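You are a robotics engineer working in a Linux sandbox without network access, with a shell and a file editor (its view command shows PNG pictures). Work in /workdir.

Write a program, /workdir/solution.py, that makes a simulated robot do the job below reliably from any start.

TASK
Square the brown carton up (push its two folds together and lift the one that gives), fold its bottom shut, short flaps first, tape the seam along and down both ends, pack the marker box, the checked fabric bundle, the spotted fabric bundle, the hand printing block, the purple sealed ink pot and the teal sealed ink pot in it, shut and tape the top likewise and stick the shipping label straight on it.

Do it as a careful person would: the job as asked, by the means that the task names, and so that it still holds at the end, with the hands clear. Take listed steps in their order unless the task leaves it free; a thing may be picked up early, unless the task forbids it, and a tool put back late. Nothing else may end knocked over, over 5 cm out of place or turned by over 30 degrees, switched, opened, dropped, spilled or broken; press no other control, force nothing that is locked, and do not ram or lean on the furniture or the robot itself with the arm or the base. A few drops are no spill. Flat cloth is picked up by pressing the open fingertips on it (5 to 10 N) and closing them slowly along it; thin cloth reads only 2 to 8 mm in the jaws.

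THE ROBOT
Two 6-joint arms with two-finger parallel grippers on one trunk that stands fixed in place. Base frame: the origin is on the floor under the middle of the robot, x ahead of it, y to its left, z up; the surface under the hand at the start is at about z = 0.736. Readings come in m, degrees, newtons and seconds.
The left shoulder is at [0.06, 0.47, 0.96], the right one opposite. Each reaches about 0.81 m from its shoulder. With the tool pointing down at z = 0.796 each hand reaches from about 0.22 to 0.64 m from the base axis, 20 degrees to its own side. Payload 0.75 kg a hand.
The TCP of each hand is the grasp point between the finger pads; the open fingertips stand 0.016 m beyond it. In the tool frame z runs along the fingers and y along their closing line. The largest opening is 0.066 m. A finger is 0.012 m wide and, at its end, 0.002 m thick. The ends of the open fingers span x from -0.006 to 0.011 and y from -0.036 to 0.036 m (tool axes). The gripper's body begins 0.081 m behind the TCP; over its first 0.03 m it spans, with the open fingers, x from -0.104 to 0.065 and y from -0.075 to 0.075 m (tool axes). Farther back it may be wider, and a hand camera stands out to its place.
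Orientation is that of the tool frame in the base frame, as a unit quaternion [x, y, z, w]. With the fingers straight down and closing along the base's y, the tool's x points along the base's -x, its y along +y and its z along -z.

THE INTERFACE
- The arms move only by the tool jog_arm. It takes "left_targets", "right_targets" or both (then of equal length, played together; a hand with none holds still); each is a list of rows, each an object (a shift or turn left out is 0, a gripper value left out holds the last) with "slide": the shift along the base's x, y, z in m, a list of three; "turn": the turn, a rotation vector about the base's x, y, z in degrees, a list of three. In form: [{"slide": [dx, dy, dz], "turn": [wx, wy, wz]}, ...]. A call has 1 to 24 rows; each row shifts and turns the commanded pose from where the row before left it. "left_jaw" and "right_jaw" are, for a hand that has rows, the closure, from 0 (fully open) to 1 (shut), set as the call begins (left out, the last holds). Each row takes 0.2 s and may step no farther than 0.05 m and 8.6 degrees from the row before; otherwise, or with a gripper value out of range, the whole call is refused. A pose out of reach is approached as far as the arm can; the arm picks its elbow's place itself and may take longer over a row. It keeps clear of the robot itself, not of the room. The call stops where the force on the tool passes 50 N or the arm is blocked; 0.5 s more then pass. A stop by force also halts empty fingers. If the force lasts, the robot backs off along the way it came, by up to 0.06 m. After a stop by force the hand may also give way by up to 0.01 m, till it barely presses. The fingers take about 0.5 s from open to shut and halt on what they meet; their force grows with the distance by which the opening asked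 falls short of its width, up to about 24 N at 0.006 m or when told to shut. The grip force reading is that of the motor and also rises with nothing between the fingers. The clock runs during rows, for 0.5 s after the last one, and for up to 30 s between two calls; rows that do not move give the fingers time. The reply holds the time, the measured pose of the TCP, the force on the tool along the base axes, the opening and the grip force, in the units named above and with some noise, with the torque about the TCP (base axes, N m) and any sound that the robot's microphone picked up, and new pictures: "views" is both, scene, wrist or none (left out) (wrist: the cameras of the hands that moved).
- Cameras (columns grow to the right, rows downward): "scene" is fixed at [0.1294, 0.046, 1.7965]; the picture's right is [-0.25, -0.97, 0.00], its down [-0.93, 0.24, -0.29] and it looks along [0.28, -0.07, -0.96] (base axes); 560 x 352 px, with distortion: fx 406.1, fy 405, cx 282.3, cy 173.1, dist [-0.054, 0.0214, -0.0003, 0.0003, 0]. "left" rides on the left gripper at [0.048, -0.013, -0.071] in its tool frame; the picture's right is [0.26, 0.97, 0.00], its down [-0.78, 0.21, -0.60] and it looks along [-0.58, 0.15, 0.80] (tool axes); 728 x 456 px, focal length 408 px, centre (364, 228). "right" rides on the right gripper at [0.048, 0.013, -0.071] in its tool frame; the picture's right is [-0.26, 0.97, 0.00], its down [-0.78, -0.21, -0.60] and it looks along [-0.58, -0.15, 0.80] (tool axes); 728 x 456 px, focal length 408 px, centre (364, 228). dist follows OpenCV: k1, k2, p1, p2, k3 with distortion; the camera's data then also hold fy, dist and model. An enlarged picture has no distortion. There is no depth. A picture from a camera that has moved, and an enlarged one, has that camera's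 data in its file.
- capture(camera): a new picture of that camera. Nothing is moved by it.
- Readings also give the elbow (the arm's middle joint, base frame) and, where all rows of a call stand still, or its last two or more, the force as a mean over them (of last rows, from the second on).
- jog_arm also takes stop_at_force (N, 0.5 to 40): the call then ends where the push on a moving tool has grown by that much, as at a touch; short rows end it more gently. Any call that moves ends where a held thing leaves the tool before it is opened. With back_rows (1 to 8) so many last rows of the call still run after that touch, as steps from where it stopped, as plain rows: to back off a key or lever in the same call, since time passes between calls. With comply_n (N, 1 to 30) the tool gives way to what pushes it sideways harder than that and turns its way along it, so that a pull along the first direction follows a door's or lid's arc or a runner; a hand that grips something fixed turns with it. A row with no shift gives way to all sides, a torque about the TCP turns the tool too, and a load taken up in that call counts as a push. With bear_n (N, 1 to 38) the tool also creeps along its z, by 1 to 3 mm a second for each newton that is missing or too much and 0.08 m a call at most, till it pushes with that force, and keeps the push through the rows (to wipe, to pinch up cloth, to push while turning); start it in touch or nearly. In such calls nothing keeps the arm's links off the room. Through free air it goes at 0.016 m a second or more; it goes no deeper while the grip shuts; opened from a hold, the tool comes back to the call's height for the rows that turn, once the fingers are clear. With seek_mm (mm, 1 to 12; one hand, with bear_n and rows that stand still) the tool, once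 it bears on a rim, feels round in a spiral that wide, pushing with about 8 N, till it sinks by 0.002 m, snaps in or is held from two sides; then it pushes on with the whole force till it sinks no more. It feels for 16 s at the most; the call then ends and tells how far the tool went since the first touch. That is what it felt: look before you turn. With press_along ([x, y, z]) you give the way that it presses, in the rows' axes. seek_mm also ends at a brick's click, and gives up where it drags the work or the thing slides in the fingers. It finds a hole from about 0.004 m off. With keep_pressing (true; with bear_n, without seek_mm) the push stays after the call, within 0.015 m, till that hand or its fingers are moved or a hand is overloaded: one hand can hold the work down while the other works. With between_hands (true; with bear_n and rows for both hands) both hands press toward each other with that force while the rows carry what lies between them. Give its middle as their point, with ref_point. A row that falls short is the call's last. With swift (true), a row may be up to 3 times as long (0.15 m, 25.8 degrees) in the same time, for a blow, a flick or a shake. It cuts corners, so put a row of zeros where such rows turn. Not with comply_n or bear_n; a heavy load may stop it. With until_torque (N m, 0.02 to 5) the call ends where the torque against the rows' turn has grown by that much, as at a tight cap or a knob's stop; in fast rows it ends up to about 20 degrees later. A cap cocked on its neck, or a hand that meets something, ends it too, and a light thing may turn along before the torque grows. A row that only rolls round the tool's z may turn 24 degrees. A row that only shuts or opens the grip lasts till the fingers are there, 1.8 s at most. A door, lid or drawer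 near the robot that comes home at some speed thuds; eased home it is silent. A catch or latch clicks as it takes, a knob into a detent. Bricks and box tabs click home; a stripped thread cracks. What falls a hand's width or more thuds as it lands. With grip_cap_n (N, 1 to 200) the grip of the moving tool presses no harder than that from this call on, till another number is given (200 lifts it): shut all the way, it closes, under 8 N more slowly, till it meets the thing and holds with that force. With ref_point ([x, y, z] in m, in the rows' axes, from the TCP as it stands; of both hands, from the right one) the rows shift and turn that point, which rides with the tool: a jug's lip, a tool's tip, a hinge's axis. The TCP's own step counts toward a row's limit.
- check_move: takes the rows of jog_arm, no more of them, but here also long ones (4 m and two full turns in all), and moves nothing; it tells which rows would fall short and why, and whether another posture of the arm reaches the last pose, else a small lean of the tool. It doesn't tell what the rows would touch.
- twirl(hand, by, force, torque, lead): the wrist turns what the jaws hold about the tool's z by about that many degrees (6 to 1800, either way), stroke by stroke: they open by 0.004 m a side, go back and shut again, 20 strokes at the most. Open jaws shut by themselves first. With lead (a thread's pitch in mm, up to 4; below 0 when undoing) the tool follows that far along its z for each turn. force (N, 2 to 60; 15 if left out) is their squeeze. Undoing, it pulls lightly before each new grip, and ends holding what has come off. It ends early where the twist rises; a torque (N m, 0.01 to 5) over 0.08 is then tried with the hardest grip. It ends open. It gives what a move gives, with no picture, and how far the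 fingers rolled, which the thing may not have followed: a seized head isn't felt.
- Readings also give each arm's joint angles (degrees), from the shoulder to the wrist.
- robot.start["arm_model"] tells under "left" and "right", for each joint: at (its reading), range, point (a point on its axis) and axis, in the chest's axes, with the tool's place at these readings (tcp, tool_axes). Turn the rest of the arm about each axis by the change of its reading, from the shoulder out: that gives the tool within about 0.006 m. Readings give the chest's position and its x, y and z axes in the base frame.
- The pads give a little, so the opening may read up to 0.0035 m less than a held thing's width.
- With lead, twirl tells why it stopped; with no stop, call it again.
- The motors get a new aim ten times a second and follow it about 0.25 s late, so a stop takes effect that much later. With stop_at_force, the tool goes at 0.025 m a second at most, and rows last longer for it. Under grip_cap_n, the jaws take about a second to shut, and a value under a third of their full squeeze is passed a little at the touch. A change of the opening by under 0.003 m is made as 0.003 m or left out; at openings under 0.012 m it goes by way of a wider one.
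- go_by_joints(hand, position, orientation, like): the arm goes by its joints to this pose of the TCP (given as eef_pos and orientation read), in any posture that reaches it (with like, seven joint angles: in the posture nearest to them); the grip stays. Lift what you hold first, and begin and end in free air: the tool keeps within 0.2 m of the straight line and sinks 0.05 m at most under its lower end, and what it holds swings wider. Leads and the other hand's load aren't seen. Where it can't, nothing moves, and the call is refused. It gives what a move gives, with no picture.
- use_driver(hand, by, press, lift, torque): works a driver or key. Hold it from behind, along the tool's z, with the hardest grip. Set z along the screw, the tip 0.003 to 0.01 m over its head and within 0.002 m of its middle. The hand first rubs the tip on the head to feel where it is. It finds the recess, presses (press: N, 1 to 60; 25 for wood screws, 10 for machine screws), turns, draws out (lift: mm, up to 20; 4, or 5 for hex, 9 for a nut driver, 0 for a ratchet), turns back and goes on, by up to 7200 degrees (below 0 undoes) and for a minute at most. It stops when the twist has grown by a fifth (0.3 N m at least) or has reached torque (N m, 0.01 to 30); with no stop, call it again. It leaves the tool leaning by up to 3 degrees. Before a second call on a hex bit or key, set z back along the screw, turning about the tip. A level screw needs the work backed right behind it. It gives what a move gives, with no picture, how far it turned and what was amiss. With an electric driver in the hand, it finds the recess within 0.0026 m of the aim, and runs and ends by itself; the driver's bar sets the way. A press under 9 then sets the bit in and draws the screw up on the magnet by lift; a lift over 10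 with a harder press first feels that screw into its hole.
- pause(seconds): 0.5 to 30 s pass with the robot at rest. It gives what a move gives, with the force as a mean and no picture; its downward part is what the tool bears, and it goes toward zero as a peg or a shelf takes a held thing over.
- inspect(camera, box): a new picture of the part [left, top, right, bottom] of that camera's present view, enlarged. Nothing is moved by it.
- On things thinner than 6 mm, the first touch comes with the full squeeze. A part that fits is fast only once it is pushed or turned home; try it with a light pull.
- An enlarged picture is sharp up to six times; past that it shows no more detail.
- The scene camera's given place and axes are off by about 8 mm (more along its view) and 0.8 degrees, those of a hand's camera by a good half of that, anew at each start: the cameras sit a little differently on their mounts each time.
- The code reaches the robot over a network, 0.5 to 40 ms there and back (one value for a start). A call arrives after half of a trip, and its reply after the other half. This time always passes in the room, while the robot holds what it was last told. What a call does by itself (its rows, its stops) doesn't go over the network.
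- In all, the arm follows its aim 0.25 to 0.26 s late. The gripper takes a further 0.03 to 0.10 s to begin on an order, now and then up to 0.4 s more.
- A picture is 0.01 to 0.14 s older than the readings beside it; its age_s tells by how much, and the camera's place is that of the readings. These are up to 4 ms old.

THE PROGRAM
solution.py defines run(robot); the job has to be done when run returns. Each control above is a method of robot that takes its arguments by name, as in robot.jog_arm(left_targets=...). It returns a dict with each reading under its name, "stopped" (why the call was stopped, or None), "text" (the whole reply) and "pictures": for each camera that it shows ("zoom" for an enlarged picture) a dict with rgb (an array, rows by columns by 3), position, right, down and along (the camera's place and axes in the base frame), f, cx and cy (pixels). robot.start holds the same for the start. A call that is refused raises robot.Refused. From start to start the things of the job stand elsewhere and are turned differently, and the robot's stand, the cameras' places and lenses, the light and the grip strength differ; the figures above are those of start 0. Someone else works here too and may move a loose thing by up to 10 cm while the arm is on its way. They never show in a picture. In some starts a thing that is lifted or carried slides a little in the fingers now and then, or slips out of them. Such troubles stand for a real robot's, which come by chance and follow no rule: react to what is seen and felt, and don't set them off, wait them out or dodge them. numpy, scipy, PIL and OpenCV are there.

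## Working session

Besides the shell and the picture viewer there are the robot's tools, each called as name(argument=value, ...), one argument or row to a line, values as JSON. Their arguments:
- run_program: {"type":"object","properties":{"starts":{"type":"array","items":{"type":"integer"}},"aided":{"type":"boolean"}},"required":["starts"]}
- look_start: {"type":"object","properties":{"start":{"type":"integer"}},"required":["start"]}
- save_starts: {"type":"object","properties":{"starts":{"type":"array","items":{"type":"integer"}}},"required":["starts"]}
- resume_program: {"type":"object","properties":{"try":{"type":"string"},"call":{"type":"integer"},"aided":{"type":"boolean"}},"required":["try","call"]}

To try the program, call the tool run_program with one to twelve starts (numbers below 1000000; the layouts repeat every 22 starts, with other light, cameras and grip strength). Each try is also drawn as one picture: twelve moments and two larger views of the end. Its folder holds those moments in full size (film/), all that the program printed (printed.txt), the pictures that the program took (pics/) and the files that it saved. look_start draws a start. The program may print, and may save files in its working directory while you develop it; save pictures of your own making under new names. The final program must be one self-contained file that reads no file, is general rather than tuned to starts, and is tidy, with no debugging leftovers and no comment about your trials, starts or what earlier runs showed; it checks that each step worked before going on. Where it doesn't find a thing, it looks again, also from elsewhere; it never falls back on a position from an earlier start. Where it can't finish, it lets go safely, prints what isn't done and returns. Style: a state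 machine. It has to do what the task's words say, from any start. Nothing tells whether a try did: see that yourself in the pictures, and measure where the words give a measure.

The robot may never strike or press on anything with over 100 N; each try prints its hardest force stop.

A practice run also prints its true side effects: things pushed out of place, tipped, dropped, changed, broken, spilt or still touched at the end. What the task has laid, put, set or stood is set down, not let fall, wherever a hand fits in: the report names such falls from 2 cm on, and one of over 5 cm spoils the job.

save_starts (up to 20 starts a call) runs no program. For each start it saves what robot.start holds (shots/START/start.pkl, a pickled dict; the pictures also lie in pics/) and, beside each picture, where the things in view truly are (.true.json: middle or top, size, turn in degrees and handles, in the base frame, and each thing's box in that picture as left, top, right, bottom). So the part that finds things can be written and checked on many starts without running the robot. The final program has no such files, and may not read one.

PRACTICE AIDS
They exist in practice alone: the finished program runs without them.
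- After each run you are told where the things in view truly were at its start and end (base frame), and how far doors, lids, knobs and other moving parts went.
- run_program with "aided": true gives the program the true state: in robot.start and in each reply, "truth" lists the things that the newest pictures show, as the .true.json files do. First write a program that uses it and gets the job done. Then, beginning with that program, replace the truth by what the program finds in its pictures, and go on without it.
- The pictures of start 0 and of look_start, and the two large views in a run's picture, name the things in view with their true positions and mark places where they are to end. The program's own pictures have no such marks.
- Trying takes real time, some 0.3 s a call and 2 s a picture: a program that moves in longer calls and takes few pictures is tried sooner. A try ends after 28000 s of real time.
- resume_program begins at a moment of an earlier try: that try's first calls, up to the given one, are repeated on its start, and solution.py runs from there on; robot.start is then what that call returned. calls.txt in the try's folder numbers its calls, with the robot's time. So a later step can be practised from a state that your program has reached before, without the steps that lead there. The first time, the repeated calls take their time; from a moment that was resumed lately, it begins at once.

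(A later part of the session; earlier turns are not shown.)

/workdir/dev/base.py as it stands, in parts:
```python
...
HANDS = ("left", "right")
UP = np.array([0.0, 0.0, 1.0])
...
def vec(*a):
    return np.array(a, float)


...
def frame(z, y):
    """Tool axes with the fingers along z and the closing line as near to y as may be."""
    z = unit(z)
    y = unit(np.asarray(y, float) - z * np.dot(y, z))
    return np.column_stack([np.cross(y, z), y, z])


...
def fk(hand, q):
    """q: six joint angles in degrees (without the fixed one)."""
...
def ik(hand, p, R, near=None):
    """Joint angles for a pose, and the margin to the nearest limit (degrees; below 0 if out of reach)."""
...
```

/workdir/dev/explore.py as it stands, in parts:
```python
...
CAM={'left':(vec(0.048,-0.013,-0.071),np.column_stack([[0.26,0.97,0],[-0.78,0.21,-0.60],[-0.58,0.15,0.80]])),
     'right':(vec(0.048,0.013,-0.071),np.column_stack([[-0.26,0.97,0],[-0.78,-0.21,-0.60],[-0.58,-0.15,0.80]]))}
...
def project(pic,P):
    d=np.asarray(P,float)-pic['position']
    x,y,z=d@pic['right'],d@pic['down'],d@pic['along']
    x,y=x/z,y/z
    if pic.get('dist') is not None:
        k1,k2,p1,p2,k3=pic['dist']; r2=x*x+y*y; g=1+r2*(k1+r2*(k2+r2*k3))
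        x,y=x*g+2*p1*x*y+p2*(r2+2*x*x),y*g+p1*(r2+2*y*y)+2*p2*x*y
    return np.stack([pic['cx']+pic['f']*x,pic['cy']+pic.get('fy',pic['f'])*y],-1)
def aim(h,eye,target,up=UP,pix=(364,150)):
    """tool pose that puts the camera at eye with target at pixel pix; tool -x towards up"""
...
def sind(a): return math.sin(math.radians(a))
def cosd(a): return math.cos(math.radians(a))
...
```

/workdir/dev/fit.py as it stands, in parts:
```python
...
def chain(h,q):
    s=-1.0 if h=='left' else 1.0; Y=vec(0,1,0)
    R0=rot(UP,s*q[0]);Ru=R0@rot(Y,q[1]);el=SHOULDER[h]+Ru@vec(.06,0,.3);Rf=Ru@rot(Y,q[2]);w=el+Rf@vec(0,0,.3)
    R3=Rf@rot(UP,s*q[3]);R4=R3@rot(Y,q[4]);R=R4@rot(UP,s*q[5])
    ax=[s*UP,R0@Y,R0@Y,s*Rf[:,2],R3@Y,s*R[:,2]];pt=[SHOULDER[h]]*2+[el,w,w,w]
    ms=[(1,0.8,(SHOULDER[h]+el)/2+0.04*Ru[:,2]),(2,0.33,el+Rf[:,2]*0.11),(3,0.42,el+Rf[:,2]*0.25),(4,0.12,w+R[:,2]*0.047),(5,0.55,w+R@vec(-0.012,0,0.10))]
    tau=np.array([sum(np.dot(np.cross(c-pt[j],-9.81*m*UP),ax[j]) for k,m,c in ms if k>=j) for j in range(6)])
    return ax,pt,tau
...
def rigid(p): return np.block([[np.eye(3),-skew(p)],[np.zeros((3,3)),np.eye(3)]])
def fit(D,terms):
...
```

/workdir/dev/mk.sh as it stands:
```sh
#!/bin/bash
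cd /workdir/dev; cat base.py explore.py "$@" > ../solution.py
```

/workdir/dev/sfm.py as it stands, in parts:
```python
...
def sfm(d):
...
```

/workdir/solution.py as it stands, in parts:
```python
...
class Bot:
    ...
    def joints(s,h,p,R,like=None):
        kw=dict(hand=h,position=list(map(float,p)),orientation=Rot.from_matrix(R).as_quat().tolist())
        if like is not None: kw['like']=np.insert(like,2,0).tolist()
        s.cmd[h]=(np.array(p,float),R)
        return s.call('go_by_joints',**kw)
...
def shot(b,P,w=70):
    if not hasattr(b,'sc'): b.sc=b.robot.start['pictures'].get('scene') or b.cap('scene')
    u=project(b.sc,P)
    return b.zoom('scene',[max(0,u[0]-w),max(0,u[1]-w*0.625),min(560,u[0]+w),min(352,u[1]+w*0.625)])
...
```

```bash
cd /workdir/dev
cat > t.py <<'E'
exec(open('/workdir/dev/fit.py').read().split("if __name__")[0])
rows=[]
for d in sorted(glob.glob('/workdir/runs/008*')):
  log=pickle.load(open(d+'/log.pkl','rb'))
  for h in HANDS:
    prev=None
    for i,e in enumerate(log):
        if e['name']=='pause' and log[i-1]['kw']['hand']==h:
            r=e['r']; q=np.delete(r[h+'_joint angles'],2)
            qm=ik(h,np.array(r[h+'_eef_pos']),Rot.from_quat(r[h+'_orientation']).as_matrix(),q)[0]
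            qc=ik(h,*e['cmd'][h],q)[0]
            ax,pt,tau=chain(h,q); p=np.array(r[h+'_eef_pos'])
            J=np.array([np.r_[np.cross(a,p-pp),a] for a,pp in zip(ax,pt)]).T
            if prev is not None: rows.append((q-qc,qm-qc,tau,np.clip((qc-prev)/3,-1,1),J,np.r_[r[h+'_ft_force'],r[h+'_ft_torque']],q,qm-q))
            prev=q
E,E2,T,D,J,F,Q,DQ=[np.array(x) for x in zip(*rows)]
print('ik-q',DQ.mean(0),DQ.std(0))
for j in range(6):
    A=np.c_[np.ones(len(E)),T[:,j],D[:,j],D[:,j]*np.abs(T[:,j])]
    x=np.linalg.lstsq(A,E[:,j],rcond=None)[0]; print(j,x.round(3),(E[:,j]-A@x).std().round(3),'tau',T[:,j].mean().round(2),T[:,j].std().round(2))
for name,tt in (('force only',np.einsum('nij,ni->nj',J[:,:3],F[:,:3])),('both',np.einsum('nij,ni->nj',J,F))):
  print(name)
  for j in range(6):
    A=np.c_[np.radians(E[:,j]),T[:,j],np.ones(len(E))]
    x=np.linalg.lstsq(A,tt[:,j],rcond=None)[0]; print(j,x.round(3),(tt[:,j]-A@x).std().round(3),tt[:,j].std().round(3))
# force from joint errors, damped
from scipy.optimize import least_squares
def model(x):
    tau=np.radians(E)*x[:6]-T*x[6]
    out=[]
    for Jn,t in zip(J,tau):
        Js=Jn*np.r_[1,1,1,x[8],x[8],x[8]][:,None]
        w=np.linalg.solve(Js@Js.T+x[7]**2*np.eye(6),Js@t); out.append(w[:3])
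    return np.array(out)
s=least_squares(lambda x:(model(x)-F[:,:3]).ravel(),[100,265,227,10,37,10,1,0.05,0.3]); print(s.x,s.fun.std(),F[:,:3].std())
E
python3 t.py
```

```text
ik-q [-0.0032 -0.0876  0.1115 -0.0022 -0.0343  0.0447] [0.0632 0.05   0.0725 0.173  0.0935 0.1758]
0 [ 0.029  0.    -0.095  0.   ] 0.113 tau 0.0 0.0
1 [ 0.219  0.146 -0.203 -0.083] 0.215 tau 4.73 2.0
2 [-0.17   0.162 -0.159 -0.079] 0.178 tau 3.38 0.28
3 [-0.014  0.694 -0.092 -0.2  ] 0.284 tau 0.03 0.29
4 [ 0.006  0.161 -0.197 -0.064] 0.176 tau 0.1 0.19
5 [-0.005  0.659 -0.19   1.461] 0.312 tau 0.01 0.03
force only
0 [77.312  0.    -0.072] 1.283 1.298
1 [57.517  0.06  -0.632] 1.065 1.226
2 [298.582  -0.819   0.922] 1.132 2.615
3 [-4.506  0.343 -0.029] 0.445 0.453
4 [-137.105    1.47    -0.071] 1.806 1.914
5 [ 0.028 -0.014  0.001] 0.003 0.003
both
0 [59.765  0.    -0.092] 1.211 1.221
1 [58.088  0.041 -0.545] 0.981 1.152
2 [290.93   -0.75    0.743] 1.099 2.547
3 [ 2.542  0.284 -0.022] 0.434 0.444
4 [-98.031   1.507  -0.09 ] 1.783 1.844
5 [ 0.981  0.096 -0.   ] 0.053 0.053
[ 75.2834 157.3347 220.0876   4.0509   9.4792 -20.9017   0.3993   0.0799   0.8373] 2.0448813589332593 6.36624096574233
```

```bash
cd /workdir/dev; cat > t.py <<'E'
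exec(open('/workdir/dev/ana.py').read())
ims=[]
for d in sorted(glob.glob('/workdir/runs/008*')):
    V,X,T=pickle.load(open(d+'/sfm.pkl','rb'))
    im=np.full((600,1300,3),255,np.uint8)
    for k in range(15):
        cv2.line(im,(k*50,0),(k*50,600),(220,220,220)); cv2.line(im,(700+k*50,0),(700+k*50,600),(220,220,220)); cv2.line(im,(0,k*50),(1300,k*50),(220,220,220))
    for P in X:
        cv2.circle(im,(int(350-P[1]*500),int(600-P[0]*500)),1,(0,0,0) if P[2]<0.82 else (255,0,0),-1)
        cv2.circle(im,(int(700+P[0]*500),int(600-(P[2]-0.3)*500)),1,(0,0,255),-1)
    ims.append(im[:450])
    B=X[(X[:,0]>0.62)&(X[:,0]<0.95)&(np.abs(X[:,1])<0.2)&(X[:,2]>0.75)]
    print(len(B),B.min(0),B.max(0),np.polyfit(B[:,2],B[:,0],1))
out(np.vstack(ims))
E
python3 t.py
```

```text
363 [ 0.7037 -0.1812  0.7518] [0.8472 0.1999 0.9924] [0.5921 0.2592]
473 [ 0.7252 -0.1972  0.7512] [0.8677 0.1672 0.9788] [0.618 0.263]
```

View /workdir/tmp/m.png

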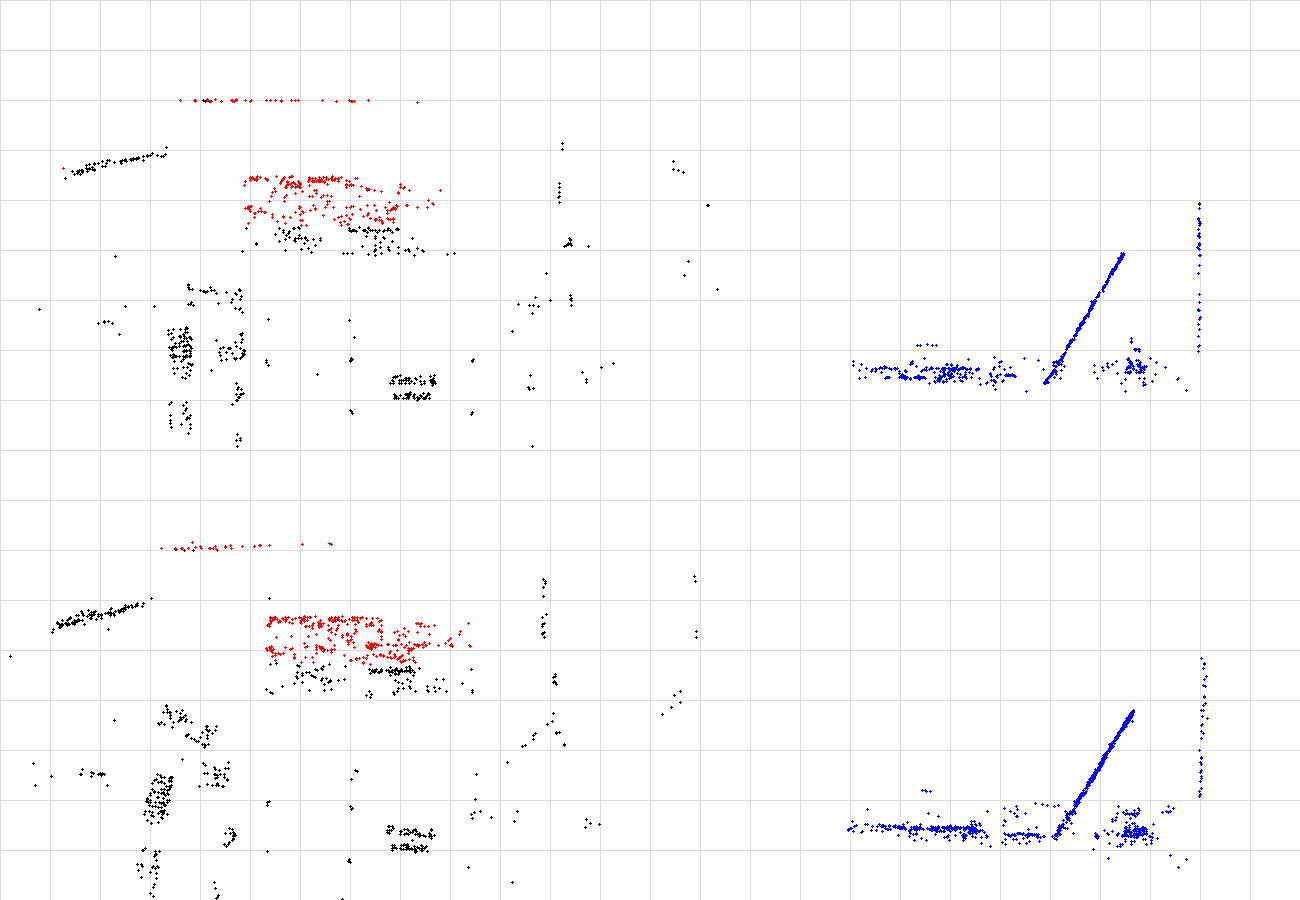

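```bash
cd /workdir/dev; cat > pick_poses.py <<'E'
exec(open('/workdir/dev/fit.py').read().split("if __name__")[0])
V,X,T=pickle.load(open('/workdir/runs/008_start0/sfm.pkl','rb'))
X=X[X[:,0]<0.9]
def hand_points(p,R):
    pts=[(0,0.036,0.016),(0,-0.036,0.016),(-0.11,0,-0.13),(0.07,0,-0.07),(0,0.075,-0.09),(0,-0.075,-0.09),(0,0,-0.25)]
    return p+np.array(pts)@R.T
mask=np.ones((456,728),np.uint8)
cv2.fillPoly(mask,[np.array([(0,310),(228,180),(248,220),(200,456),(0,456)]),np.array([(512,108),(728,118),(728,456),(660,456),(512,155)])],0)
def seen(h,q):
    p,R,_,_=fk(h,q);c,C=CAM[h];C=R@C
    pic=dict(position=p+R@c,right=C[:,0],down=C[:,1],along=C[:,2],f=408,cx=364,cy=228)
    uv=project(pic,X);ok=((X-pic['position'])@C[:,2]>0.1)&(uv[:,0]>5)&(uv[:,0]<722)&(uv[:,1]>5)&(uv[:,1]<450)
    m=mask if h=='left' else mask[:,::-1]
    ok[ok]=m[uv[ok,1].astype(int),uv[ok,0].astype(int)]>0
    d=X[ok]-pic['position']; n=np.linalg.norm(d,axis=1)
    board=(X[ok,0]>0.68)&(np.abs(X[ok,1])<0.25)
    facing=np.where(board,-(d@vec(-0.86,0,0.51)),-d[:,2])/n
    return ((facing>0.68)&(n<0.6)).sum(),pic['position'],R
rng=np.random.default_rng(0);C=[]
while len(C)<500:
    eye=vec(rng.uniform(0.25,0.52),rng.uniform(0.08,0.45),rng.uniform(0.95,1.25))
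    Tg=vec(rng.uniform(0.4,0.8),rng.uniform(-0.15,0.35),0.78);a=rng.uniform(0,360)
    p,R=aim('left',eye,Tg,vec(cosd(a),sind(a),0.2),pix=(364,200));q,m=ik('left',p,R);P=hand_points(p,R)
    if m<10 or P[:,2].min()<0.9 or P[:,0].max()>0.6 or P[:,0].min()<0.12 or P[:,1].min()<0.06 or q[4]<22 or abs(q[3])>110 or abs(q[5])>140: continue
    q=np.round(q)
    if min(seen('left',q)[0],seen('right',q)[0]*1.2)<200: continue
    C.append(q)
def rows(h,q,pc=None):
    _,c,R=seen(h,q) if pc is None else (0,pc,np.eye(3))
    ax,pt,_=chain(h,q);A=np.zeros((6,31));o=0 if h=='left' else 12
    A[:,o:o+6]=np.array([np.r_[np.cross(a,c-p),a] for a,p in zip(ax,pt)]).T
    if pc is None: A[:3,o+6:o+9]=R;A[3:,o+9:o+12]=R;A[:,24:30]=rigid(c);A[:3,30]=c
    return A
W=np.diag([1/0.0007]*3+[57.3/0.12]*3)
I=[sum((W@rows(h,q)).T@(W@rows(h,q)) for h in HANDS) for q in C]
H0=np.diag(np.r_[np.tile([1/0.06**2]*6+[1/0.004**2]*3+[1/0.008**2]*3,2),np.ones(7)])
Q=0
for h,s in (('left',1),('right',-1)):
    for P,z in (((0.4,0.15*s,0.78),(0,-s,-1)),((0.4,0.3*s,0.76),(0,0,-1)),((0.35,0,1.1),(1,-s,0)),((0.45,0,0.9),(0.5,-s,-1))):
        q,_=ik(h,vec(*P),frame(z,np.cross(UP,vec(1,-s,0))));A=np.diag([1000]*3+[200]*3)@rows(h,q,vec(*P));Q=Q+A.T@A/8
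cost=lambda S:np.trace(np.linalg.solve(H0+sum(I[i] for i in S),Q))
S=[]
for k in range(12): S.append(min(set(range(len(C)))-set(S),key=lambda i:cost(S+[i])))
for it in range(2):
  for k in range(12): S.pop(0);S.append(min(set(range(len(C)))-set(S),key=lambda i:cost(S+[i])))
print(np.sqrt(cost(S)))
cur=vec(-10,-30,110,0,95,-10);L=[C[i] for i in S];O=[]
while L: cur=L.pop(int(np.argmin([np.abs(q-cur).max() for q in L])));O.append(cur)
for a,q in zip([O[0]]+O,O):
    P=np.vstack([hand_points(*fk('left',a+(q-a)*t)[:2]) for t in np.linspace(0,1,20)])
    print(tuple(q.astype(int).tolist()),fk('left',q)[0].round(2),seen('left',q)[0],seen('right',q)[0],P.min(0).round(2),P.max(0).round(2))
E
time python3 pick_poses.py
```

```text
1.7278089070618936
(-9, 14, 120, 77, 86, -42) [0.41 0.33 0.99] 270 207 [0.34 0.31 0.93] [0.52 0.57 1.08]
(-4, 2, 143, 104, 63, -46) [0.4  0.32 0.96] 323 211 [0.28 0.3  0.91] [0.52 0.57 1.08]
(-14, -16, 131, 91, 54, 63) [0.44 0.4  1.09] 281 175 [0.26 0.3  0.91] [0.48 0.56 1.18]
(-9, -1, 125, 105, 50, 69) [0.51 0.39 1.05] 231 198 [0.26 0.35 0.98] [0.54 0.56 1.18]
(31, 24, 50, 43, 93, 77) [0.41 0.1  1.15] 233 206 [0.32 0.06 0.98] [0.56 0.55 1.33]
(22, 36, 33, 45, 107, 78) [0.47 0.16 1.13] 391 192 [0.38 0.06 1.11] [0.58 0.31 1.33]
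(62, -4, 92, -28, 63, 138) [0.34 0.13 1.12] 403 192 [0.19 0.07 1.08] [0.58 0.31 1.34]
(61, -5, 146, -101, 52, 37) [0.35 0.26 0.95] 262 212 [0.12 0.08 0.92] [0.4  0.34 1.31]
(36, 45, 27, -16, 111, -37) [0.52 0.2  1.03] 275 291 [0.12 0.07 0.92] [0.58 0.34 1.27]
(49, 23, 47, -20, 96, -109) [0.44 0.14 1.13] 242 184 [0.3  0.04 1.01] [0.58 0.25 1.36]
(69, -2, 98, -75, 71, -126) [0.38 0.16 1.18] 336 202 [0.14 0.06 1.11] [0.47 0.22 1.36]
(62, -13, 131, -98, 40, -118) [0.36 0.18 1.07] 416 199 [0.13 0.09 1.04] [0.41 0.31 1.25]
real	0m3.385s
user	0m3.438s
sys	0m0.076s
```

```bash
mkdir -p /workdir/src; cd /workdir/src; cat > 10_geometry.py <<'E'
"""Erect, pack, tape and label a carton with two arms."""

import math
from collections import namedtuple

import cv2
import numpy as np
from scipy import optimize, sparse
from scipy.spatial.transform import Rotation


class Trouble(Exception):
    """A step did not work and cannot be put right."""


# ---------------------------------------------------------------- geometry
# Lengths are in metres and angles in degrees.

X, Y, UP = np.eye(3)


def vec(*values):
    return np.array(values, float)


def norm(v):
    return float(np.linalg.norm(v))


def unit(v):
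    return np.asarray(v, float) / norm(v)


def sin(angle):
    return math.sin(math.radians(angle))


def cos(angle):
    return math.cos(math.radians(angle))


def atan2(y, x):
    return math.degrees(math.atan2(y, x))


def wrap(angle, period=360.0):
    return (angle + period / 2) % period - period / 2


def heading(angle):
    return vec(cos(angle), sin(angle), 0)


def bearing(v):
    return atan2(v[1], v[0])


def level(v):
    return vec(v[0], v[1], 0)


def rot(axis, angle):
    x, y, z = unit(axis)
    cross = np.array([[0, -z, y], [z, 0, -x], [-y, x, 0]])
    return np.eye(3) + sin(angle) * cross + (1 - cos(angle)) * cross @ cross


def turned(turn):
    return Rotation.from_rotvec(turn, degrees=True).as_matrix()


def turn_of(axes):
    return Rotation.from_matrix(axes).as_rotvec(degrees=True)


def frame(z, y):
    """Axes with the given z, and a y as near to the given one as may be."""
    z = unit(z)
    y = unit(y - z * (y @ z))
    return np.column_stack([np.cross(y, z), y, z])


def pitched(direction, tilt):
    """Tool axes that lean from straight down toward a level direction, with the jaws closing across it."""
    return frame(direction * sin(tilt) - UP * cos(tilt), np.cross(UP, direction))


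class Pose(namedtuple("Pose", "p R")):
    """A place and a set of axes."""

    def at(self, *local):
        return self.p + self.R @ vec(*local)

    def points(self, local):
        return self.p + np.asarray(local) @ self.R.T

    def local(self, points):
        return (np.asarray(points) - self.p) @ self.R

    def then(self, other):
        return Pose(self.p + self.R @ other.p, self.R @ other.R)

    def inverse(self):
        return Pose(-self.R.T @ self.p, self.R.T)

    def moved(self, shift):
        return Pose(self.p + shift, self.R)

    def swung(self, point, axis, angle):
        R = rot(axis, angle)
        return Pose(point + R @ (self.p - point), R @ self.R)

    def toward(self, other, share):
        return Pose(self.p + share * (other.p - self.p), turned(share * turn_of(other.R @ self.R.T)) @ self.R)


def tip_at(point, axes, x=0.0, y=0.0, z=0.016):
    """The tool pose that brings a point of the fingers, their end by default, to a place."""
    return Pose(point - axes @ vec(x, y, z), axes)


# -------------------------------------------------------------- kinematics
# Joint vectors leave out the fixed third joint. `side` is 1 for the left arm and -1 for the right.

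JOINT_RANGE = np.array([[-175, 175], [-104, 70], [2, 178], [-175, 175], [-105, 126], [-175, 175]], float)
UPPER_ARM, FOREARM, HAND = vec(0.06, 0, 0.3), 0.3, 0.1997


def shoulder(side):
    return vec(0.06, 0.47 * side, 0.96)


def linkage(side, q):
    """The tool pose, and each joint's axis and a point on it."""
    waist = rot(UP, -side * q[0])
    upper = waist @ rot(Y, q[1])
    fore = upper @ rot(Y, q[2])
    rolled = fore @ rot(UP, -side * q[3])
    tool = rolled @ rot(Y, q[4]) @ rot(UP, -side * q[5])
    elbow = shoulder(side) + upper @ UPPER_ARM
    wrist = elbow + fore[:, 2] * FOREARM
    axes = np.array([-side * UP, waist[:, 1], waist[:, 1], -side * fore[:, 2], rolled[:, 1], -side * tool[:, 2]])
    points = np.array([shoulder(side), shoulder(side), elbow, wrist, wrist, wrist])
    return Pose(wrist + tool[:, 2] * HAND, tool), axes, points


def tool_pose(side, q):
    return linkage(side, q)[0]


def joints_for(side, pose, near=None):
    """Joint angles for a tool pose, and how far they stay inside their ranges (negative out of reach)."""
    d = pose.at(0, 0, -HAND) - shoulder(side)
    a, b = norm(UPPER_ARM), FOREARM
    c = min(max(norm(d), 0.02), a + b - 1e-6)
    crank = atan2(UPPER_ARM[0], UPPER_ARM[2])
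    lift = atan2(norm(d[:2]), d[2]) - math.degrees(math.acos((a * a + c * c - b * b) / (2 * a * c))) - crank
    bend = 180 - math.degrees(math.acos((a * a + b * b - c * c) / (2 * a * b))) + crank
    W = (rot(UP, bearing(d)) @ rot(Y, lift + bend)).T @ pose.R
    q = vec(-side * bearing(d), lift, bend, -side * atan2(W[1, 2], W[0, 2]),
            atan2(norm(W[:2, 2]), W[2, 2]), -side * atan2(W[2, 1], -W[2, 0]))
    if near is not None:
        flipped = q * vec(1, 1, 1, 1, -1, 1) + vec(0, 0, 0, 180, 0, 180)
        q = min((near + wrap(option - near) for option in (q, flipped)), key=lambda o: np.abs(o - near).sum())
    margin = min((q - JOINT_RANGE[:, 0]).min(), (JOINT_RANGE[:, 1] - q).min())
    return q, float(min(margin, 1000 * (a + b - norm(d))))


def weight_torques(side, q):
    """The torques (N m) with which the arm's own weight loads its joints."""
    tool, axes, points = linkage(side, q)
    base, elbow, wrist = points[1:4]
    masses = ((1, 0.8, base + 0.63 * (elbow - base)), (2, 0.33, elbow + 0.37 * (wrist - elbow)),
              (3, 0.42, elbow + 0.83 * (wrist - elbow)), (4, 0.12, tool.at(0, 0, -0.153)),
              (5, 0.55, tool.at(-0.012, 0, -0.1)))
    torques = np.zeros(6)
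    for joint, mass, centre in masses:
        torques[:joint + 1] += (np.cross(centre - points, -9.81 * mass * UP) * axes).sum(1)[:joint + 1]
    return torques
E
cat > 20_rig.py <<'E'


# ----------------------------------------------------------------- cameras

class View:
    """A picture and the pose of its camera, whose axes are right, down and along."""

    def __init__(self, picture, pose):
        self.rgb, self.pose = picture["rgb"], pose
        self.f = vec(picture["f"], picture.get("fy") or picture["f"])
        self.centre = vec(picture["cx"], picture["cy"]) - 0.5
        self.dist = picture.get("dist")

    def project(self, points):
        d = self.pose.local(points)
        xy = d[..., :2] / np.maximum(d[..., 2:], 1e-3)
        if self.dist is not None:
            r2 = (xy ** 2).sum(-1, keepdims=True)
            xy = xy * (1 + r2 * (self.dist[0] + r2 * self.dist[1]))
        return self.centre + self.f * xy

    def rays(self, pixels):
        xy = (np.asarray(pixels, float) - self.centre) / self.f
        if self.dist is not None:
            r2 = (xy ** 2).sum(-1, keepdims=True)
            xy = xy / (1 + r2 * (self.dist[0] + r2 * self.dist[1]))
        return np.concatenate([xy, np.ones_like(xy[..., :1])], -1) @ self.pose.R.T

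    def at_height(self, pixels, z):
        rays = self.rays(pixels)
        return self.pose.p + rays * ((z - self.pose.p[2]) / rays[..., 2:])

    def shows(self, pixels, border=2):
        rows, columns = self.rgb.shape[:2]
        return ((pixels >= border) & (pixels <= vec(columns, rows) - 1 - border)).all(-1)


def stated_pose(picture):
    u, _, vt = np.linalg.svd(np.column_stack([picture["right"], picture["down"], picture["along"]]))
    return Pose(np.array(picture["position"], float), u @ vt)


def scene_camera(stated, error):
    return Pose(stated.p + error[:3], turned(error[3:]) @ stated.R)


def hand_camera(side, q, stated, error):
    """Where a hand's camera truly is; `error` holds the joints' zero errors and the shift and turn of its mount."""
    on_tool = tool_pose(side, q).inverse().then(stated)
    return tool_pose(side, q + error[:6]).then(Pose(on_tool.p + error[6:9], turned(error[9:]) @ on_tool.R))


# -------------------------------------------------------------------- arms

class Arm:
    """One arm: its readings, corrected to true poses, and what it has been told."""

    SAG = vec(0, 0.22, -0.17, 0, 0, 0), vec(0, 0.146, 0.162, 0.69, 0.16, 0.66)
    FRICTION = vec(0.1, 0.2, 0.16, 0.1, 0.2, 0.19), vec(0, 0.083, 0.079, 0.2, 0.064, 0)

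    def __init__(self, name, side):
        self.name, self.side = name, side
        self.error = np.zeros(12)
        self.trim = np.zeros(6)
        self.driven = np.zeros(6)
        self.reading = self.read_q = self.opening = self.aim = self.goal_q = None

    def read(self, reply):
        name = self.name
        self.reading = Pose(np.array(reply[name + "_eef_pos"], float),
                            Rotation.from_quat(reply[name + "_orientation"]).as_matrix())
        coarse = np.delete(reply[name + "_joint angles"], 2)
        fine = joints_for(self.side, self.reading, coarse)[0]
        self.read_q = fine if abs(coarse[4]) > 8 else np.r_[fine[:3], coarse[3:]]
        self.opening = reply[name + "_opening"]

    @property
    def q(self):
        return self.read_q + self.error[:6]

    @property
    def pose(self):
        return tool_pose(self.side, self.q)

    @property
    def goal(self):
        return tool_pose(self.side, self.goal_q)

    def rest(self):
        """Take note that the robot now aims at the pose where the arm stands."""
        self.aim, self.goal_q = self.reading, self.q
        self.trim, self.driven = np.zeros(6), np.zeros(6)

    def row_to(self, q):
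        """The row that brings the joints to q, in spite of their sag and friction."""
        self.driven = np.clip(self.driven + (q - self.goal_q) / 0.1, -1, 1)
        load = weight_torques(self.side, q)
        lead = (self.FRICTION[0] + self.FRICTION[1] * np.abs(load)) * self.driven - self.SAG[0] - self.SAG[1] * load
        aim = tool_pose(self.side, q - self.error[:6] + lead + self.trim)
        row = {"slide": (aim.p - self.aim.p).tolist(), "turn": turn_of(aim.R @ self.aim.R.T).tolist()}
        self.aim, self.goal_q = aim, q
        return row


class Rig:
    """The robot, moved and seen in true coordinates."""

    ROW_TIME, MAX_ROWS, MAX_SLIDE, MAX_TURN = 0.2, 24, 0.034, 6.0

    def __init__(self, robot):
        self.robot = robot
        self.left, self.right = self.arms = Arm("left", 1), Arm("right", -1)
        self.scene_error = np.zeros(6)
        self.scene_picture = robot.start["pictures"]["scene"]
        self.reply = None
        self.note(robot.start)
        for arm in self.arms:
            arm.rest()

    def note(self, reply):
        if "left_eef_pos" in reply:
            self.reply = reply
            for arm in self.arms:
                arm.read(reply)

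    def call(self, control, **arguments):
        reply = getattr(self.robot, control)(**arguments)
        self.note(reply)
        return reply

    def go_by_joints(self, arm, q):
        """Go to a posture through free air; afterwards the robot's aim is known exactly."""
        aim = tool_pose(arm.side, q - arm.error[:6])
        self.call("go_by_joints", hand=arm.name, position=aim.p.tolist(), like=np.insert(q, 2, 0).tolist(),
                  orientation=Rotation.from_matrix(aim.R).as_quat().tolist())
        arm.rest()
        arm.aim, arm.goal_q = aim, q

    def play(self, tracks, jaws=None, **options):
        """Play joint tracks of equal length, a row for each entry. Returns why the robot stopped, or None."""
        options.update({arm.name + "_jaw": closure for arm, closure in (jaws or {}).items()})
        length = len(next(iter(tracks.values())))
        calls = math.ceil(length / self.MAX_ROWS)
        for part in np.array_split(np.arange(length), calls):
            rows = {arm.name + "_targets": [arm.row_to(track[i]) for i in part] for arm, track in tracks.items()}
            stopped = self.call("jog_arm", **rows, **options)["stopped"]
            if stopped:
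                for arm in tracks:
                    arm.rest()
                return stopped
        return None

    def rows_for(self, a, b, speed):
        slide = min(self.MAX_SLIDE, speed * self.ROW_TIME)
        turn = min(self.MAX_TURN, max(2.0, slide * 230))
        return math.ceil(max(norm(b.p - a.p) / slide, norm(turn_of(b.R @ a.R.T)) / turn, 1e-9))

    def move(self, paths, speed=0.15, **options):
        """Take each hand straight to a pose, or through a list of poses; all hands keep step."""
        paths = {arm: [arm.goal] + ([path] if isinstance(path, Pose) else list(path)) for arm, path in paths.items()}
        tracks = {arm: [arm.goal_q] for arm in paths}
        for leg in range(1, len(next(iter(paths.values())))):
            rows = max(self.rows_for(path[leg - 1], path[leg], speed) for path in paths.values())
            for arm, path in paths.items():
                for row in range(1, rows + 1):
                    q, margin = joints_for(arm.side, path[leg - 1].toward(path[leg], row / rows), tracks[arm][-1])
                    if margin < 0:
                        raise Trouble(f"the {arm.name} hand cannot reach {np.round(path[leg].p, 2)}")
                    tracks[arm].append(q)
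        return self.play({arm: track[1:] for arm, track in tracks.items()}, **options)

    def swing(self, goals, speed=0.17, **options):
        """Take each hand to a pose or a posture by even turns of its joints."""
        ends = {}
        for arm, goal in goals.items():
            ends[arm], margin = joints_for(arm.side, goal) if isinstance(goal, Pose) else (goal, 0)
            if margin < 0:
                raise Trouble(f"the {arm.name} hand cannot reach {np.round(goal.p, 2)}")
        rows = 1
        for arm, end in ends.items():
            poses = [tool_pose(arm.side, q) for q in np.linspace(arm.goal_q, end, 7)]
            pace = max(self.rows_for(a, a.toward(b, 6), speed) if norm(turn_of(b.R @ a.R.T)) < 29
                       else 6 * self.rows_for(a, b, speed) for a, b in zip(poses, poses[1:]))
            rows = max(rows, pace, math.ceil(np.abs(end - arm.goal_q).max() / 8))
        return self.play({arm: np.linspace(arm.goal_q, end, rows + 1)[1:] for arm, end in ends.items()}, **options)

    def hold(self, *arms, rows=1, **options):
        return self.play({arm: [arm.goal_q] * rows for arm in arms}, **options)

    def grip(self, closures, **options):
        return self.hold(*closures, rows=3, jaws=closures, **options)

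    def settle(self, *arms, within=0.0012, tries=3):
        """Trim the aim of hands that stand in free air until they are where they were sent."""
        for _ in range(tries):
            off = [arm for arm in arms if norm(arm.pose.p - arm.goal.p) > within]
            if not off:
                return
            for arm in off:
                miss = arm.goal_q - arm.q
                wanting = np.abs(miss) > vec(0.06, 0.08, 0.08, 0.25, 0.2, 0.4)
                arm.trim = np.clip(arm.trim + 0.85 * miss * wanting, -3, 3)
                arm.driven = np.where(wanting, np.sign(miss), arm.driven)
            self.hold(*off)

    def view_of(self, picture, arm=None):
        stated = stated_pose(picture)
        if arm is None:
            return View(picture, scene_camera(stated, self.scene_error))
        return View(picture, hand_camera(arm.side, arm.read_q, stated, arm.error))

    def look(self, arm):
        return self.view_of(self.call("capture", camera=arm.name)["pictures"][arm.name], arm)

    def enlarge(self, centre, radius):
        """The scene camera's picture of what lies within a radius of a point, as the robot gives it."""
        whole = self.view_of(self.scene_picture)
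        size = vec(*whole.rgb.shape[1::-1])
        half = np.minimum(whole.f[0] * radius / norm(centre - whole.pose.p) * size / size[1], size / 2)
        middle = np.clip(whole.project(centre), half, size - half)
        box = [int(round(v)) for v in (*(middle - half), *(middle + half))]
        return self.call("inspect", camera="scene", box=box)["pictures"]["zoom"]

    def overlook(self, centre, radius):
        return self.view_of(self.enlarge(centre, radius))
E
cat > 30_calibration.py <<'E'


# ------------------------------------------------------------- calibration
# The joints' zeros and the cameras' mounts are off. They are found by matching features between pictures
# taken in many postures and adjusting the errors and the features' places until all pictures agree.

PARKED = vec(-15, -32, 112, 0, 100, -15)
SURVEY = np.array([
    (-9, 14, 120, 77, 86, -42), (-4, 2, 143, 104, 63, -46), (-14, -16, 131, 91, 54, 63), (-9, -1, 125, 105, 50, 69),
    (31, 24, 50, 43, 93, 77), (22, 36, 33, 45, 107, 78), (62, -4, 92, -28, 63, 138), (61, -5, 146, -101, 52, 37),
    (36, 45, 27, -16, 111, -37), (49, 23, 47, -20, 96, -109), (69, -2, 98, -75, 71, -126),
    (62, -13, 131, -98, 40, -118), (25, -10, 105, 0, 70, 0), (5, 0, 100, 10, 100, -20)], float)
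ERROR_SPREAD = np.r_[np.tile([4.0] * 5 + [2.0] + [0.004] * 3 + [0.4] * 3, 2), [0.008] * 3 + [0.8] * 3]


class Shot:
    """A picture's features, and how its camera's pose follows from the errors (left arm, right arm, scene)."""

    def __init__(self, picture, arm=None):
        self.picture, self.stated = picture, stated_pose(picture)
        self.side, self.q = (arm.side, arm.read_q) if arm else (0, None)
        self.columns = {1: slice(0, 12), -1: slice(12, 24), 0: slice(24, 30)}[self.side]
        grey = cv2.cvtColor(picture["rgb"], cv2.COLOR_RGB2GRAY)
        grey = cv2.convertScaleAbs(grey, alpha=220 / max(np.percentile(grey, 99), 60))
        lit = cv2.erode(cv2.morphologyEx(grey, cv2.MORPH_CLOSE, np.ones((15, 15), np.uint8)), np.ones((9, 9), np.uint8))
        points, marks = cv2.SIFT_create(1500, contrastThreshold=0.025).detectAndCompute(grey, np.uint8(lit > 50))
        pixels = np.array([point.pt for point in points]).reshape(-1, 2) + 0.25
        self.xy = (pixels - vec(picture["cx"], picture["cy"])) / picture["f"]
        self.marks = np.sqrt(marks / marks.sum(1, keepdims=True)) if len(points) else np.zeros((0, 128))

    def pose(self, errors):
        if self.side:
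            return hand_camera(self.side, self.q, self.stated, errors[self.columns])
        return scene_camera(self.stated, errors[self.columns])

    def slopes(self, errors):
        """How the camera shifts and turns (in radians) with each error."""
        slopes, degree = np.zeros((6, 30)), math.radians(1)
        if self.side:
            tool, axes, points = linkage(self.side, self.q + errors[self.columns][:6])
            none = np.zeros((3, 3))
            slopes[:, self.columns] = np.block([[np.cross(axes, self.pose(errors).p - points).T * degree, tool.R, none],
                                                [axes.T * degree, none, tool.R * degree]])
        else:
            slopes[:, self.columns] = np.diag([1, 1, 1, degree, degree, degree])
        return slopes

    def rays(self, errors):
        rays = np.c_[self.xy, np.ones(len(self.xy))] @ self.pose(errors).R.T
        return rays / np.linalg.norm(rays, axis=1, keepdims=True)

    def view(self, errors):
        return View(self.picture, self.pose(errors))


def matches(a, b, errors):
    """Pairs of features that look alike and fit one relative pose of the two cameras."""
    if min(len(a.xy), len(b.xy)) < 10 or a.side == b.side == 0:
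        return []
    likeness = a.marks @ b.marks.T
    best = np.argpartition(-likeness, 1, axis=1)[:, :2]
    gaps = np.sqrt(np.maximum(2 - 2 * np.take_along_axis(likeness, best, 1), 0))
    mutual = likeness.argmax(0)[best[:, 0]] == np.arange(len(best))
    i = np.flatnonzero(mutual & (gaps[:, 0] < 0.75 * gaps[:, 1]))
    j = best[i, 0]
    across = np.cross(a.rays(errors)[i], b.rays(errors)[j])
    near = np.abs(across @ (a.pose(errors).p - b.pose(errors).p)) < 0.1 * np.linalg.norm(across, axis=1)
    i, j = i[near], j[near]
    if len(i) < 10:
        return []
    fitting = cv2.findEssentialMat(a.xy[i], b.xy[j], np.eye(3), cv2.RANSAC, 0.999, 0.0025)[1]
    if fitting is None or np.count_nonzero(fitting) < 10:
        return []
    return zip(i[fitting.ravel() > 0], j[fitting.ravel() > 0])


def landmarks(shots, errors):
    """Places of features seen in several shots, and their sightings as rows (shot, landmark, x, y)."""
    first = np.cumsum([0] + [len(shot.xy) for shot in shots])
    links = np.array([(first[m] + i, first[n] + j) for m, a in enumerate(shots) for n, b in enumerate(shots[:m])
                      for i, j in matches(a, b, errors)]).reshape(-1, 2)
    graph = sparse.coo_matrix((np.ones(len(links)), links.T), shape=(first[-1], first[-1]))
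    group = sparse.csgraph.connected_components(graph, directed=False)[1]
    owner = np.repeat(np.arange(len(shots)), np.diff(first))
    xy, rays = np.vstack([shot.xy for shot in shots]), np.vstack([shot.rays(errors) for shot in shots])
    eyes = np.array([shot.pose(errors).p for shot in shots])[owner]
    places, sightings = [], []
    for label in np.flatnonzero(np.bincount(group) >= 3):
        members = np.flatnonzero(group == label)
        across = np.eye(3) - rays[members, :, None] * rays[members, None, :]
        if len(set(owner[members])) < len(members) or np.linalg.eigvalsh(across.sum(0))[0] < 0.02:
            continue
        place = np.linalg.solve(across.sum(0), np.einsum("nij,nj->i", across, eyes[members]))
        if 0.2 < place[0] < 1.3 and 0.6 < place[2] < 1.4:
            sightings += [(owner[k], len(places), *xy[k]) for k in members]
            places.append(place)
    return np.array(places), np.array(sightings).reshape(-1, 4)


def adjust(shots):
    """The errors that make the shots agree, and the number of well fitting sightings in each shot."""
    errors = np.zeros(30)
    places, sightings = landmarks(shots, errors)
    if len(places) < 30:
        return errors, np.zeros(len(shots))
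    shot_of, place_of = sightings[:, :2].astype(int).T
    sharpness = np.array([min(shot.picture["f"], 700) for shot in shots])[shot_of]
    for step in range(30):
        poses = [shot.pose(errors) for shot in shots]
        axes = np.array([pose.R for pose in poses])[shot_of]
        offset = places[place_of] - np.array([pose.p for pose in poses])[shot_of]
        seen = np.einsum("nji,nj->ni", axes, offset)
        depth = np.maximum(seen[:, 2:], 0.03)
        miss = (seen[:, :2] / depth - sightings[:, 2:]) * sharpness[:, None]
        weight = 1 / (1 + (miss ** 2).sum(1) / max(1.2, 40 * 0.75 ** step) ** 2)
        lens = np.concatenate([np.broadcast_to(np.eye(2), (len(seen), 2, 2)), -(seen[:, :2] / depth)[..., None]], 2)
        by_place = np.einsum("nab,ncb->nac", lens, axes) * (sharpness[:, None] / depth)[..., None]
        by_pose = np.concatenate([-by_place, np.cross(by_place, offset[:, None])], 2)
        by_error = by_pose @ np.array([shot.slopes(errors) for shot in shots])[shot_of]
        slopes = np.concatenate([by_place, by_error, miss[..., None]], 2)
        own = np.zeros((len(places), 3, 34))
        np.add.at(own, place_of, np.einsum("n,nai,naj->nij", weight, by_place, slopes))
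        solved = np.linalg.solve(own[:, :, :3] + 10 * np.eye(3), own[:, :, 3:])
        reduced = (np.einsum("n,nai,naj->ij", weight, by_error, slopes[..., 3:], optimize=True)
                   - np.einsum("pai,paj->ij", own[:, :, 3:33], solved))
        prior = 4 / ERROR_SPREAD ** 2
        change = -np.linalg.solve(reduced[:, :30] + np.diag(prior), reduced[:, 30] + prior * errors)
        errors = errors + change
        places = places - solved[:, :, 30] - solved[:, :, :30] @ change
    return errors, np.bincount(shot_of[np.linalg.norm(miss, axis=1) < 2], minlength=len(shots))


def survey(rig, postures):
    """Shots from both hands in the given postures, then from the scene camera with the arms parked."""
    shots = []
    for q in postures:
        rig.swing({arm: q for arm in rig.arms})
        rig.hold(*rig.arms, rows=2, views="wrist")
        shots += [Shot(rig.reply["pictures"][arm.name], arm) for arm in rig.arms]
    rig.swing({arm: PARKED for arm in rig.arms})
    for centre in ((0.77, 0.1, 0.86), (0.77, -0.1, 0.86), (0.55, 0.32, 0.75), (0.38, 0.32, 0.75), (0.43, -0.05, 0.75),
                   (0.45, -0.45, 0.78), (0.7, -0.55, 0.78), (0.87, 0.48, 0.78)):
        shots.append(Shot(rig.enlarge(vec(*centre), 0.13)))
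    return shots
E
cat > ../dev/hooks.py <<'E'


import pickle, os, time
np.set_printoptions(precision=4,suppress=True,linewidth=200)
_call=Rig.call
LOG=[]
def _logged(self,control,**kw):
    r=_call(self,control,**kw)
    LOG.append(dict(n=len(LOG)+1,name=control,kw=kw,goal={a.name:a.goal_q for a in self.arms},aim={a.name:tuple(a.aim) for a in self.arms},err={a.name:a.error for a in self.arms},scene_err=self.scene_error,q={a.name:a.read_q for a in self.arms},
        r={k:v for k,v in r.items() if k!='pictures'},pics={k:{a:b for a,b in v.items() if a!='rgb'} for k,v in (r.get('pictures') or {}).items()}))
    if r.get('stopped'): print(len(LOG),'STOPPED',r['stopped'][:150])
    t=r.get('text','')
    for line in t.split('\n'):
        if 'sound' in line or 'heard' in line or 'short' in line: print(len(LOG),'NOTE',line[:150])
    return r
Rig.call=_logged
def savelog(): pickle.dump(LOG,open('log.pkl','wb'))
def show(rig,tag,*arms):
    for a in arms or rig.arms:
        print(f'{len(LOG):3d} {tag} {a.name[0]}',a.pose.p.round(3),'e',np.round((a.pose.p-a.goal.p)*1000,1),np.round(turn_of(a.pose.R@a.goal.R.T),1),'F',np.round(rig.reply[a.name+'_ft_force']),'op',round(a.opening*1000,1))
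def truths():
    for e in LOG[::-1]:
        if e['r'].get('truth'): return e['r']['truth']
    return START['truth']
def truth(name):
    for e in LOG[::-1]+[dict(r=START)]:
        for t in e['r'].get('truth') or []:
            if t['name']==name: return t
def brief(*keys):
    o=[]
    for t in truths():
        if any(k in t['name'] for k in keys):
            n=t['name'].replace('brown carton','c').replace('bottom','b').replace('top','t').replace(' flap','')
            if 'now' in t: o.append(f"{n}={t['now']:.0f}")
            elif 'centre' in t: o.append(f"{n} {t.get('centre')} y{t.get('yaw')} t{t.get('tilt')}")
    print('     ',len(LOG),'; '.join(o))
def snap(rig,name,centre,radius=0.2):
    v=rig.overlook(np.asarray(centre,float),radius); cv2.imwrite(f's{len(LOG):03d}_{name}.png',v.rgb[:,:,::-1]); return v
def wsnap(rig,name,arm):
    v=rig.look(arm); cv2.imwrite(f's{len(LOG):03d}_{name}.png',v.rgb[:,:,::-1]); return v
def load_cal(rig,start):
    e=pickle.load(open(f'/workdir/cal/{start}.pkl','rb'))
    rig.left.error,rig.right.error,rig.scene_error=e[:12],e[12:24],e[24:]
    for a in rig.arms: a.rest()
def run(robot):
    global START
    START=robot.start
    if 'scene' not in (robot.start.get('pictures') or {}):
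        robot.start['pictures']=robot.capture(camera='scene')['pictures']; LOG.append(dict(n=1,name='capture',r={},pics={}))
    try: main(robot)
    finally: savelog()
E
cat > ../dev/mk.sh <<'E'
#!/bin/bash
cd /workdir/dev; cat ../src/*.py hooks.py "$@" > ../solution.py
E
cat > ../dev/c1.py <<'E'

def main(robot):
    rig=Rig(robot)
    for a in rig.arms: rig.go_by_joints(a,PARKED)
    shots=survey(rig,SURVEY)
    t=time.time(); errors,counts=adjust(shots)
    print(time.time()-t,counts); print(errors.reshape(-1,6))
    pickle.dump([(s.picture,s.side,s.q) for s in shots],open('shots.pkl','wb')); pickle.dump(errors,open('errors.pkl','wb'))
    rig.left.error,rig.right.error,rig.scene_error=errors[:12],errors[12:24],errors[24:]
    for a in rig.arms: a.goal_q=a.goal_q+a.error[:6]
    for z in (0.95,0.9,0.93):
        rig.move({a:Pose(vec(0.4,a.side*(z-0.7),z),pitched(-a.side*Y,25)) for a in rig.arms}); show(rig,'mv')
        rig.settle(*rig.arms); show(rig,'st')
E
cd ../dev; ./mk.sh c1.py
```

```text
(no output)
```

run_program(
  starts=[0],
  aided=true,
)

```text
start 0: the program ran to its end; ended at 89 s after 53 calls; force stops 0; side effects: none; picture: runs/009_start0/film.png
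truly, at the start (base frame, m): brown carton middle [0.433, 0.046, 0.738], turned -90.0 degrees; marker box middle [0.609, 0.271, 0.746], turned -94.0 degrees; brown carton inside top [0.388, 0.047, 0.824], turned -90.0 degrees; checked fabric bundle middle [0.354, 0.337, 0.752], turned -85.0 degrees; spotted fabric bundle middle [0.499, 0.336, 0.752], turned -85.0 degrees; hand printing block middle [0.509, 0.236, 0.757], turned -82.0 degrees; sealed ink pot middle [0.329, 0.237, 0.756], turned -70.0 degrees; sealed ink pot middle [0.419, 0.237, 0.756], turned -70.0 degrees; shipping label middle [0.425, -0.494, 0.811], turned -90.0 degrees; brown carton back bottom flap middle [0.338, -0.123, 0.747], turned to 0.0 degrees (shut 90.0, open 0.0); brown carton front bottom flap middle [0.339, 0.047, 0.738], turned to 0.0 degrees (shut 90.0, open 0.0); brown carton left bottom flap middle [0.343, 0.082, 0.744], turned to 0.0 degrees (shut 90.0, open 0.0); brown carton back wall middle [0.432, -0.123, 0.747], turned to 178.0 degrees (shut 90.0, open 0.0); tissue paper pack middle [0.555, 0.531, 0.751], turned -88.0 degrees; brown carton left wall middle [0.433, 0.082, 0.744], turned to 2.0 degrees (shut 90.0, open 0.0); brown carton back top flap middle [0.526, -0.124, 0.747], turned to 0.0 degrees (shut 90.0, open 0.0)
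truly, at the end (base frame, m): brown carton middle [0.433, 0.046, 0.738], turned -90.0 degrees; marker box middle [0.609, 0.271, 0.746], turned -94.0 degrees; brown carton inside top [0.388, 0.047, 0.824], turned -90.0 degrees; checked fabric bundle middle [0.354, 0.337, 0.752], turned -85.0 degrees; spotted fabric bundle middle [0.499, 0.336, 0.752], turned -85.0 degrees; hand printing block middle [0.509, 0.236, 0.757], turned -82.0 degrees; sealed ink pot middle [0.329, 0.237, 0.756], turned -70.0 degrees; sealed ink pot middle [0.419, 0.237, 0.756], turned -70.0 degrees; shipping label middle [0.425, -0.494, 0.811], turned -90.0 degrees; brown carton back wall middle [0.432, -0.123, 0.747], turned to 178.0 degrees (shut 90.0, open 0.0); red tape gun middle [0.459, -0.341, 0.765], turned 4.0 degrees; brown carton back bottom flap middle [0.338, -0.123, 0.747], turned to 0.0 degrees (shut 90.0, open 0.0); brown carton left wall middle [0.433, 0.082, 0.744], turned to 2.0 degrees (shut 90.0, open 0.0); brown carton back top flap middle [0.526, -0.124, 0.747], turned to 0.0 degrees (shut 90.0, open 0.0); brown carton left bottom flap middle [0.343, 0.082, 0.744], turned to 0.0 degrees (shut 90.0, open 0.0); brown carton left top flap middle [0.523, 0.081, 0.744], turned to 0.0 degrees (shut 90.0, open 0.0)
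truly, parts that move: brown carton back bottom flap turns from 90 (shut) to 0 (open) degrees: 0 at the start, 0 to 0 on the way, 0 at the end; brown carton front bottom flap turns from 90 (shut) to 0 (open) degrees: 0 at the start, 0 to 0 on the way, 0 at the end; brown carton left bottom flap turns from 90 (shut) to 0 (open) degrees: 0 at the start, 0 to 0 on the way, 0 at the end; brown carton back wall turns from 90 (shut) to 0 (open) degrees: 178 at the start, 178 to 178 on the way, 178 at the end; brown carton left wall turns from 90 (shut) to 0 (open) degrees: 2 at the start, 2 to 2 on the way, 2 at the end; brown carton back top flap turns from 90 (shut) to 0 (open) degrees: 0 at the start, 0 to 0 on the way, 0 at the end; brown carton front top flap turns from 90 (shut) to 0 (open) degrees: 0 at the start, 0 to 0 on the way, 0 at the end; brown carton right wall turns from 90 (shut) to 0 (open) degrees: 2 at the start, 2 to 2 on the way, 2 at the end
3.792112350463867 [148 206 127 188 145 110 118 101  70 121  95  86 132 121 120 148 113 103  66  71 212 128 206 105 235 196  75  23 135 106  85  72  74   8   7  45]
[[ 0.7987  0.2073 -0.1053 -2.0891  0.5044 -0.0103]
 [-0.0032  0.0005 -0.0019 -0.0427 -0.306   0.0014]
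 [ 0.3243  0.2688 -0.2823 -1.4528  1.5951 -0.8679]
 [-0.0018 -0.0011  0.0023  0.2947  0.2616 -0.0245]
 [ 0.0031  0.0072  0.0044 -0.1351 -0.2191 -1.0567]]
 42 mv l [0.399 0.25  0.949] e [-1.3  0.4 -1.2] [ 0.1 -0.   0.2] F [-9.  4. -0.] op 66.0
 42 mv r [ 0.398 -0.25   0.951] e [-1.7 -0.2  1.4] [-0.1  0.  -0.1] F [-8. -3.  0.] op 66.0
 45 st l [0.4   0.249 0.949] e [-0.2 -0.7 -0.6] [-0.  0.  0.] F [-10.   2.  -2.] op 66.0
 45 st r [ 0.401 -0.25   0.95 ] e [ 0.6 -0.2  0.5] [ 0.1 -0.1 -0.3] F [ 8.  5. -1.] op 66.0
 46 mv l [0.401 0.2   0.901] e [ 1.5 -0.1  0.9] [-0.1  0.3  0. ] F [-9.  6.  1.] op 66.0
 46 mv r [ 0.4   -0.202  0.899] e [ 0.3 -1.7 -1.2] [-0.1  0.  -0.1] F [-8. -5.  2.] op 66.0
 49 st l [0.4 0.2 0.9] e [ 0.1 -0.4  0.3] [-0.  -0.1  0.2] F [12. -7. -2.] op 66.0
 49 st r [ 0.399 -0.2    0.901] e [-1.4  0.4  0.8] [ 0.1  0.4 -0.1] F [ 0.  0. -7.] op 66.0
 50 mv l [0.398 0.229 0.929] e [-1.7 -0.7 -0.9] [ 0.3 -0.  -0.4] F [10. -5. -3.] op 66.0
 50 mv r [ 0.4   -0.23   0.932] e [0.1 0.  1.6] [0.  0.2 0.2] F [10.  6. -2.] op 66.0
 53 st l [0.4   0.23  0.931] e [0.2 0.2 0.5] [-0.2 -0.   0.1] F [-9.  4. -0.] op 66.0
 53 st r [ 0.399 -0.23   0.928] e [-1.4 -0.4 -1.9] [-0.3  0.3  0.2] F [-8. -3. -2.] op 66.0
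```

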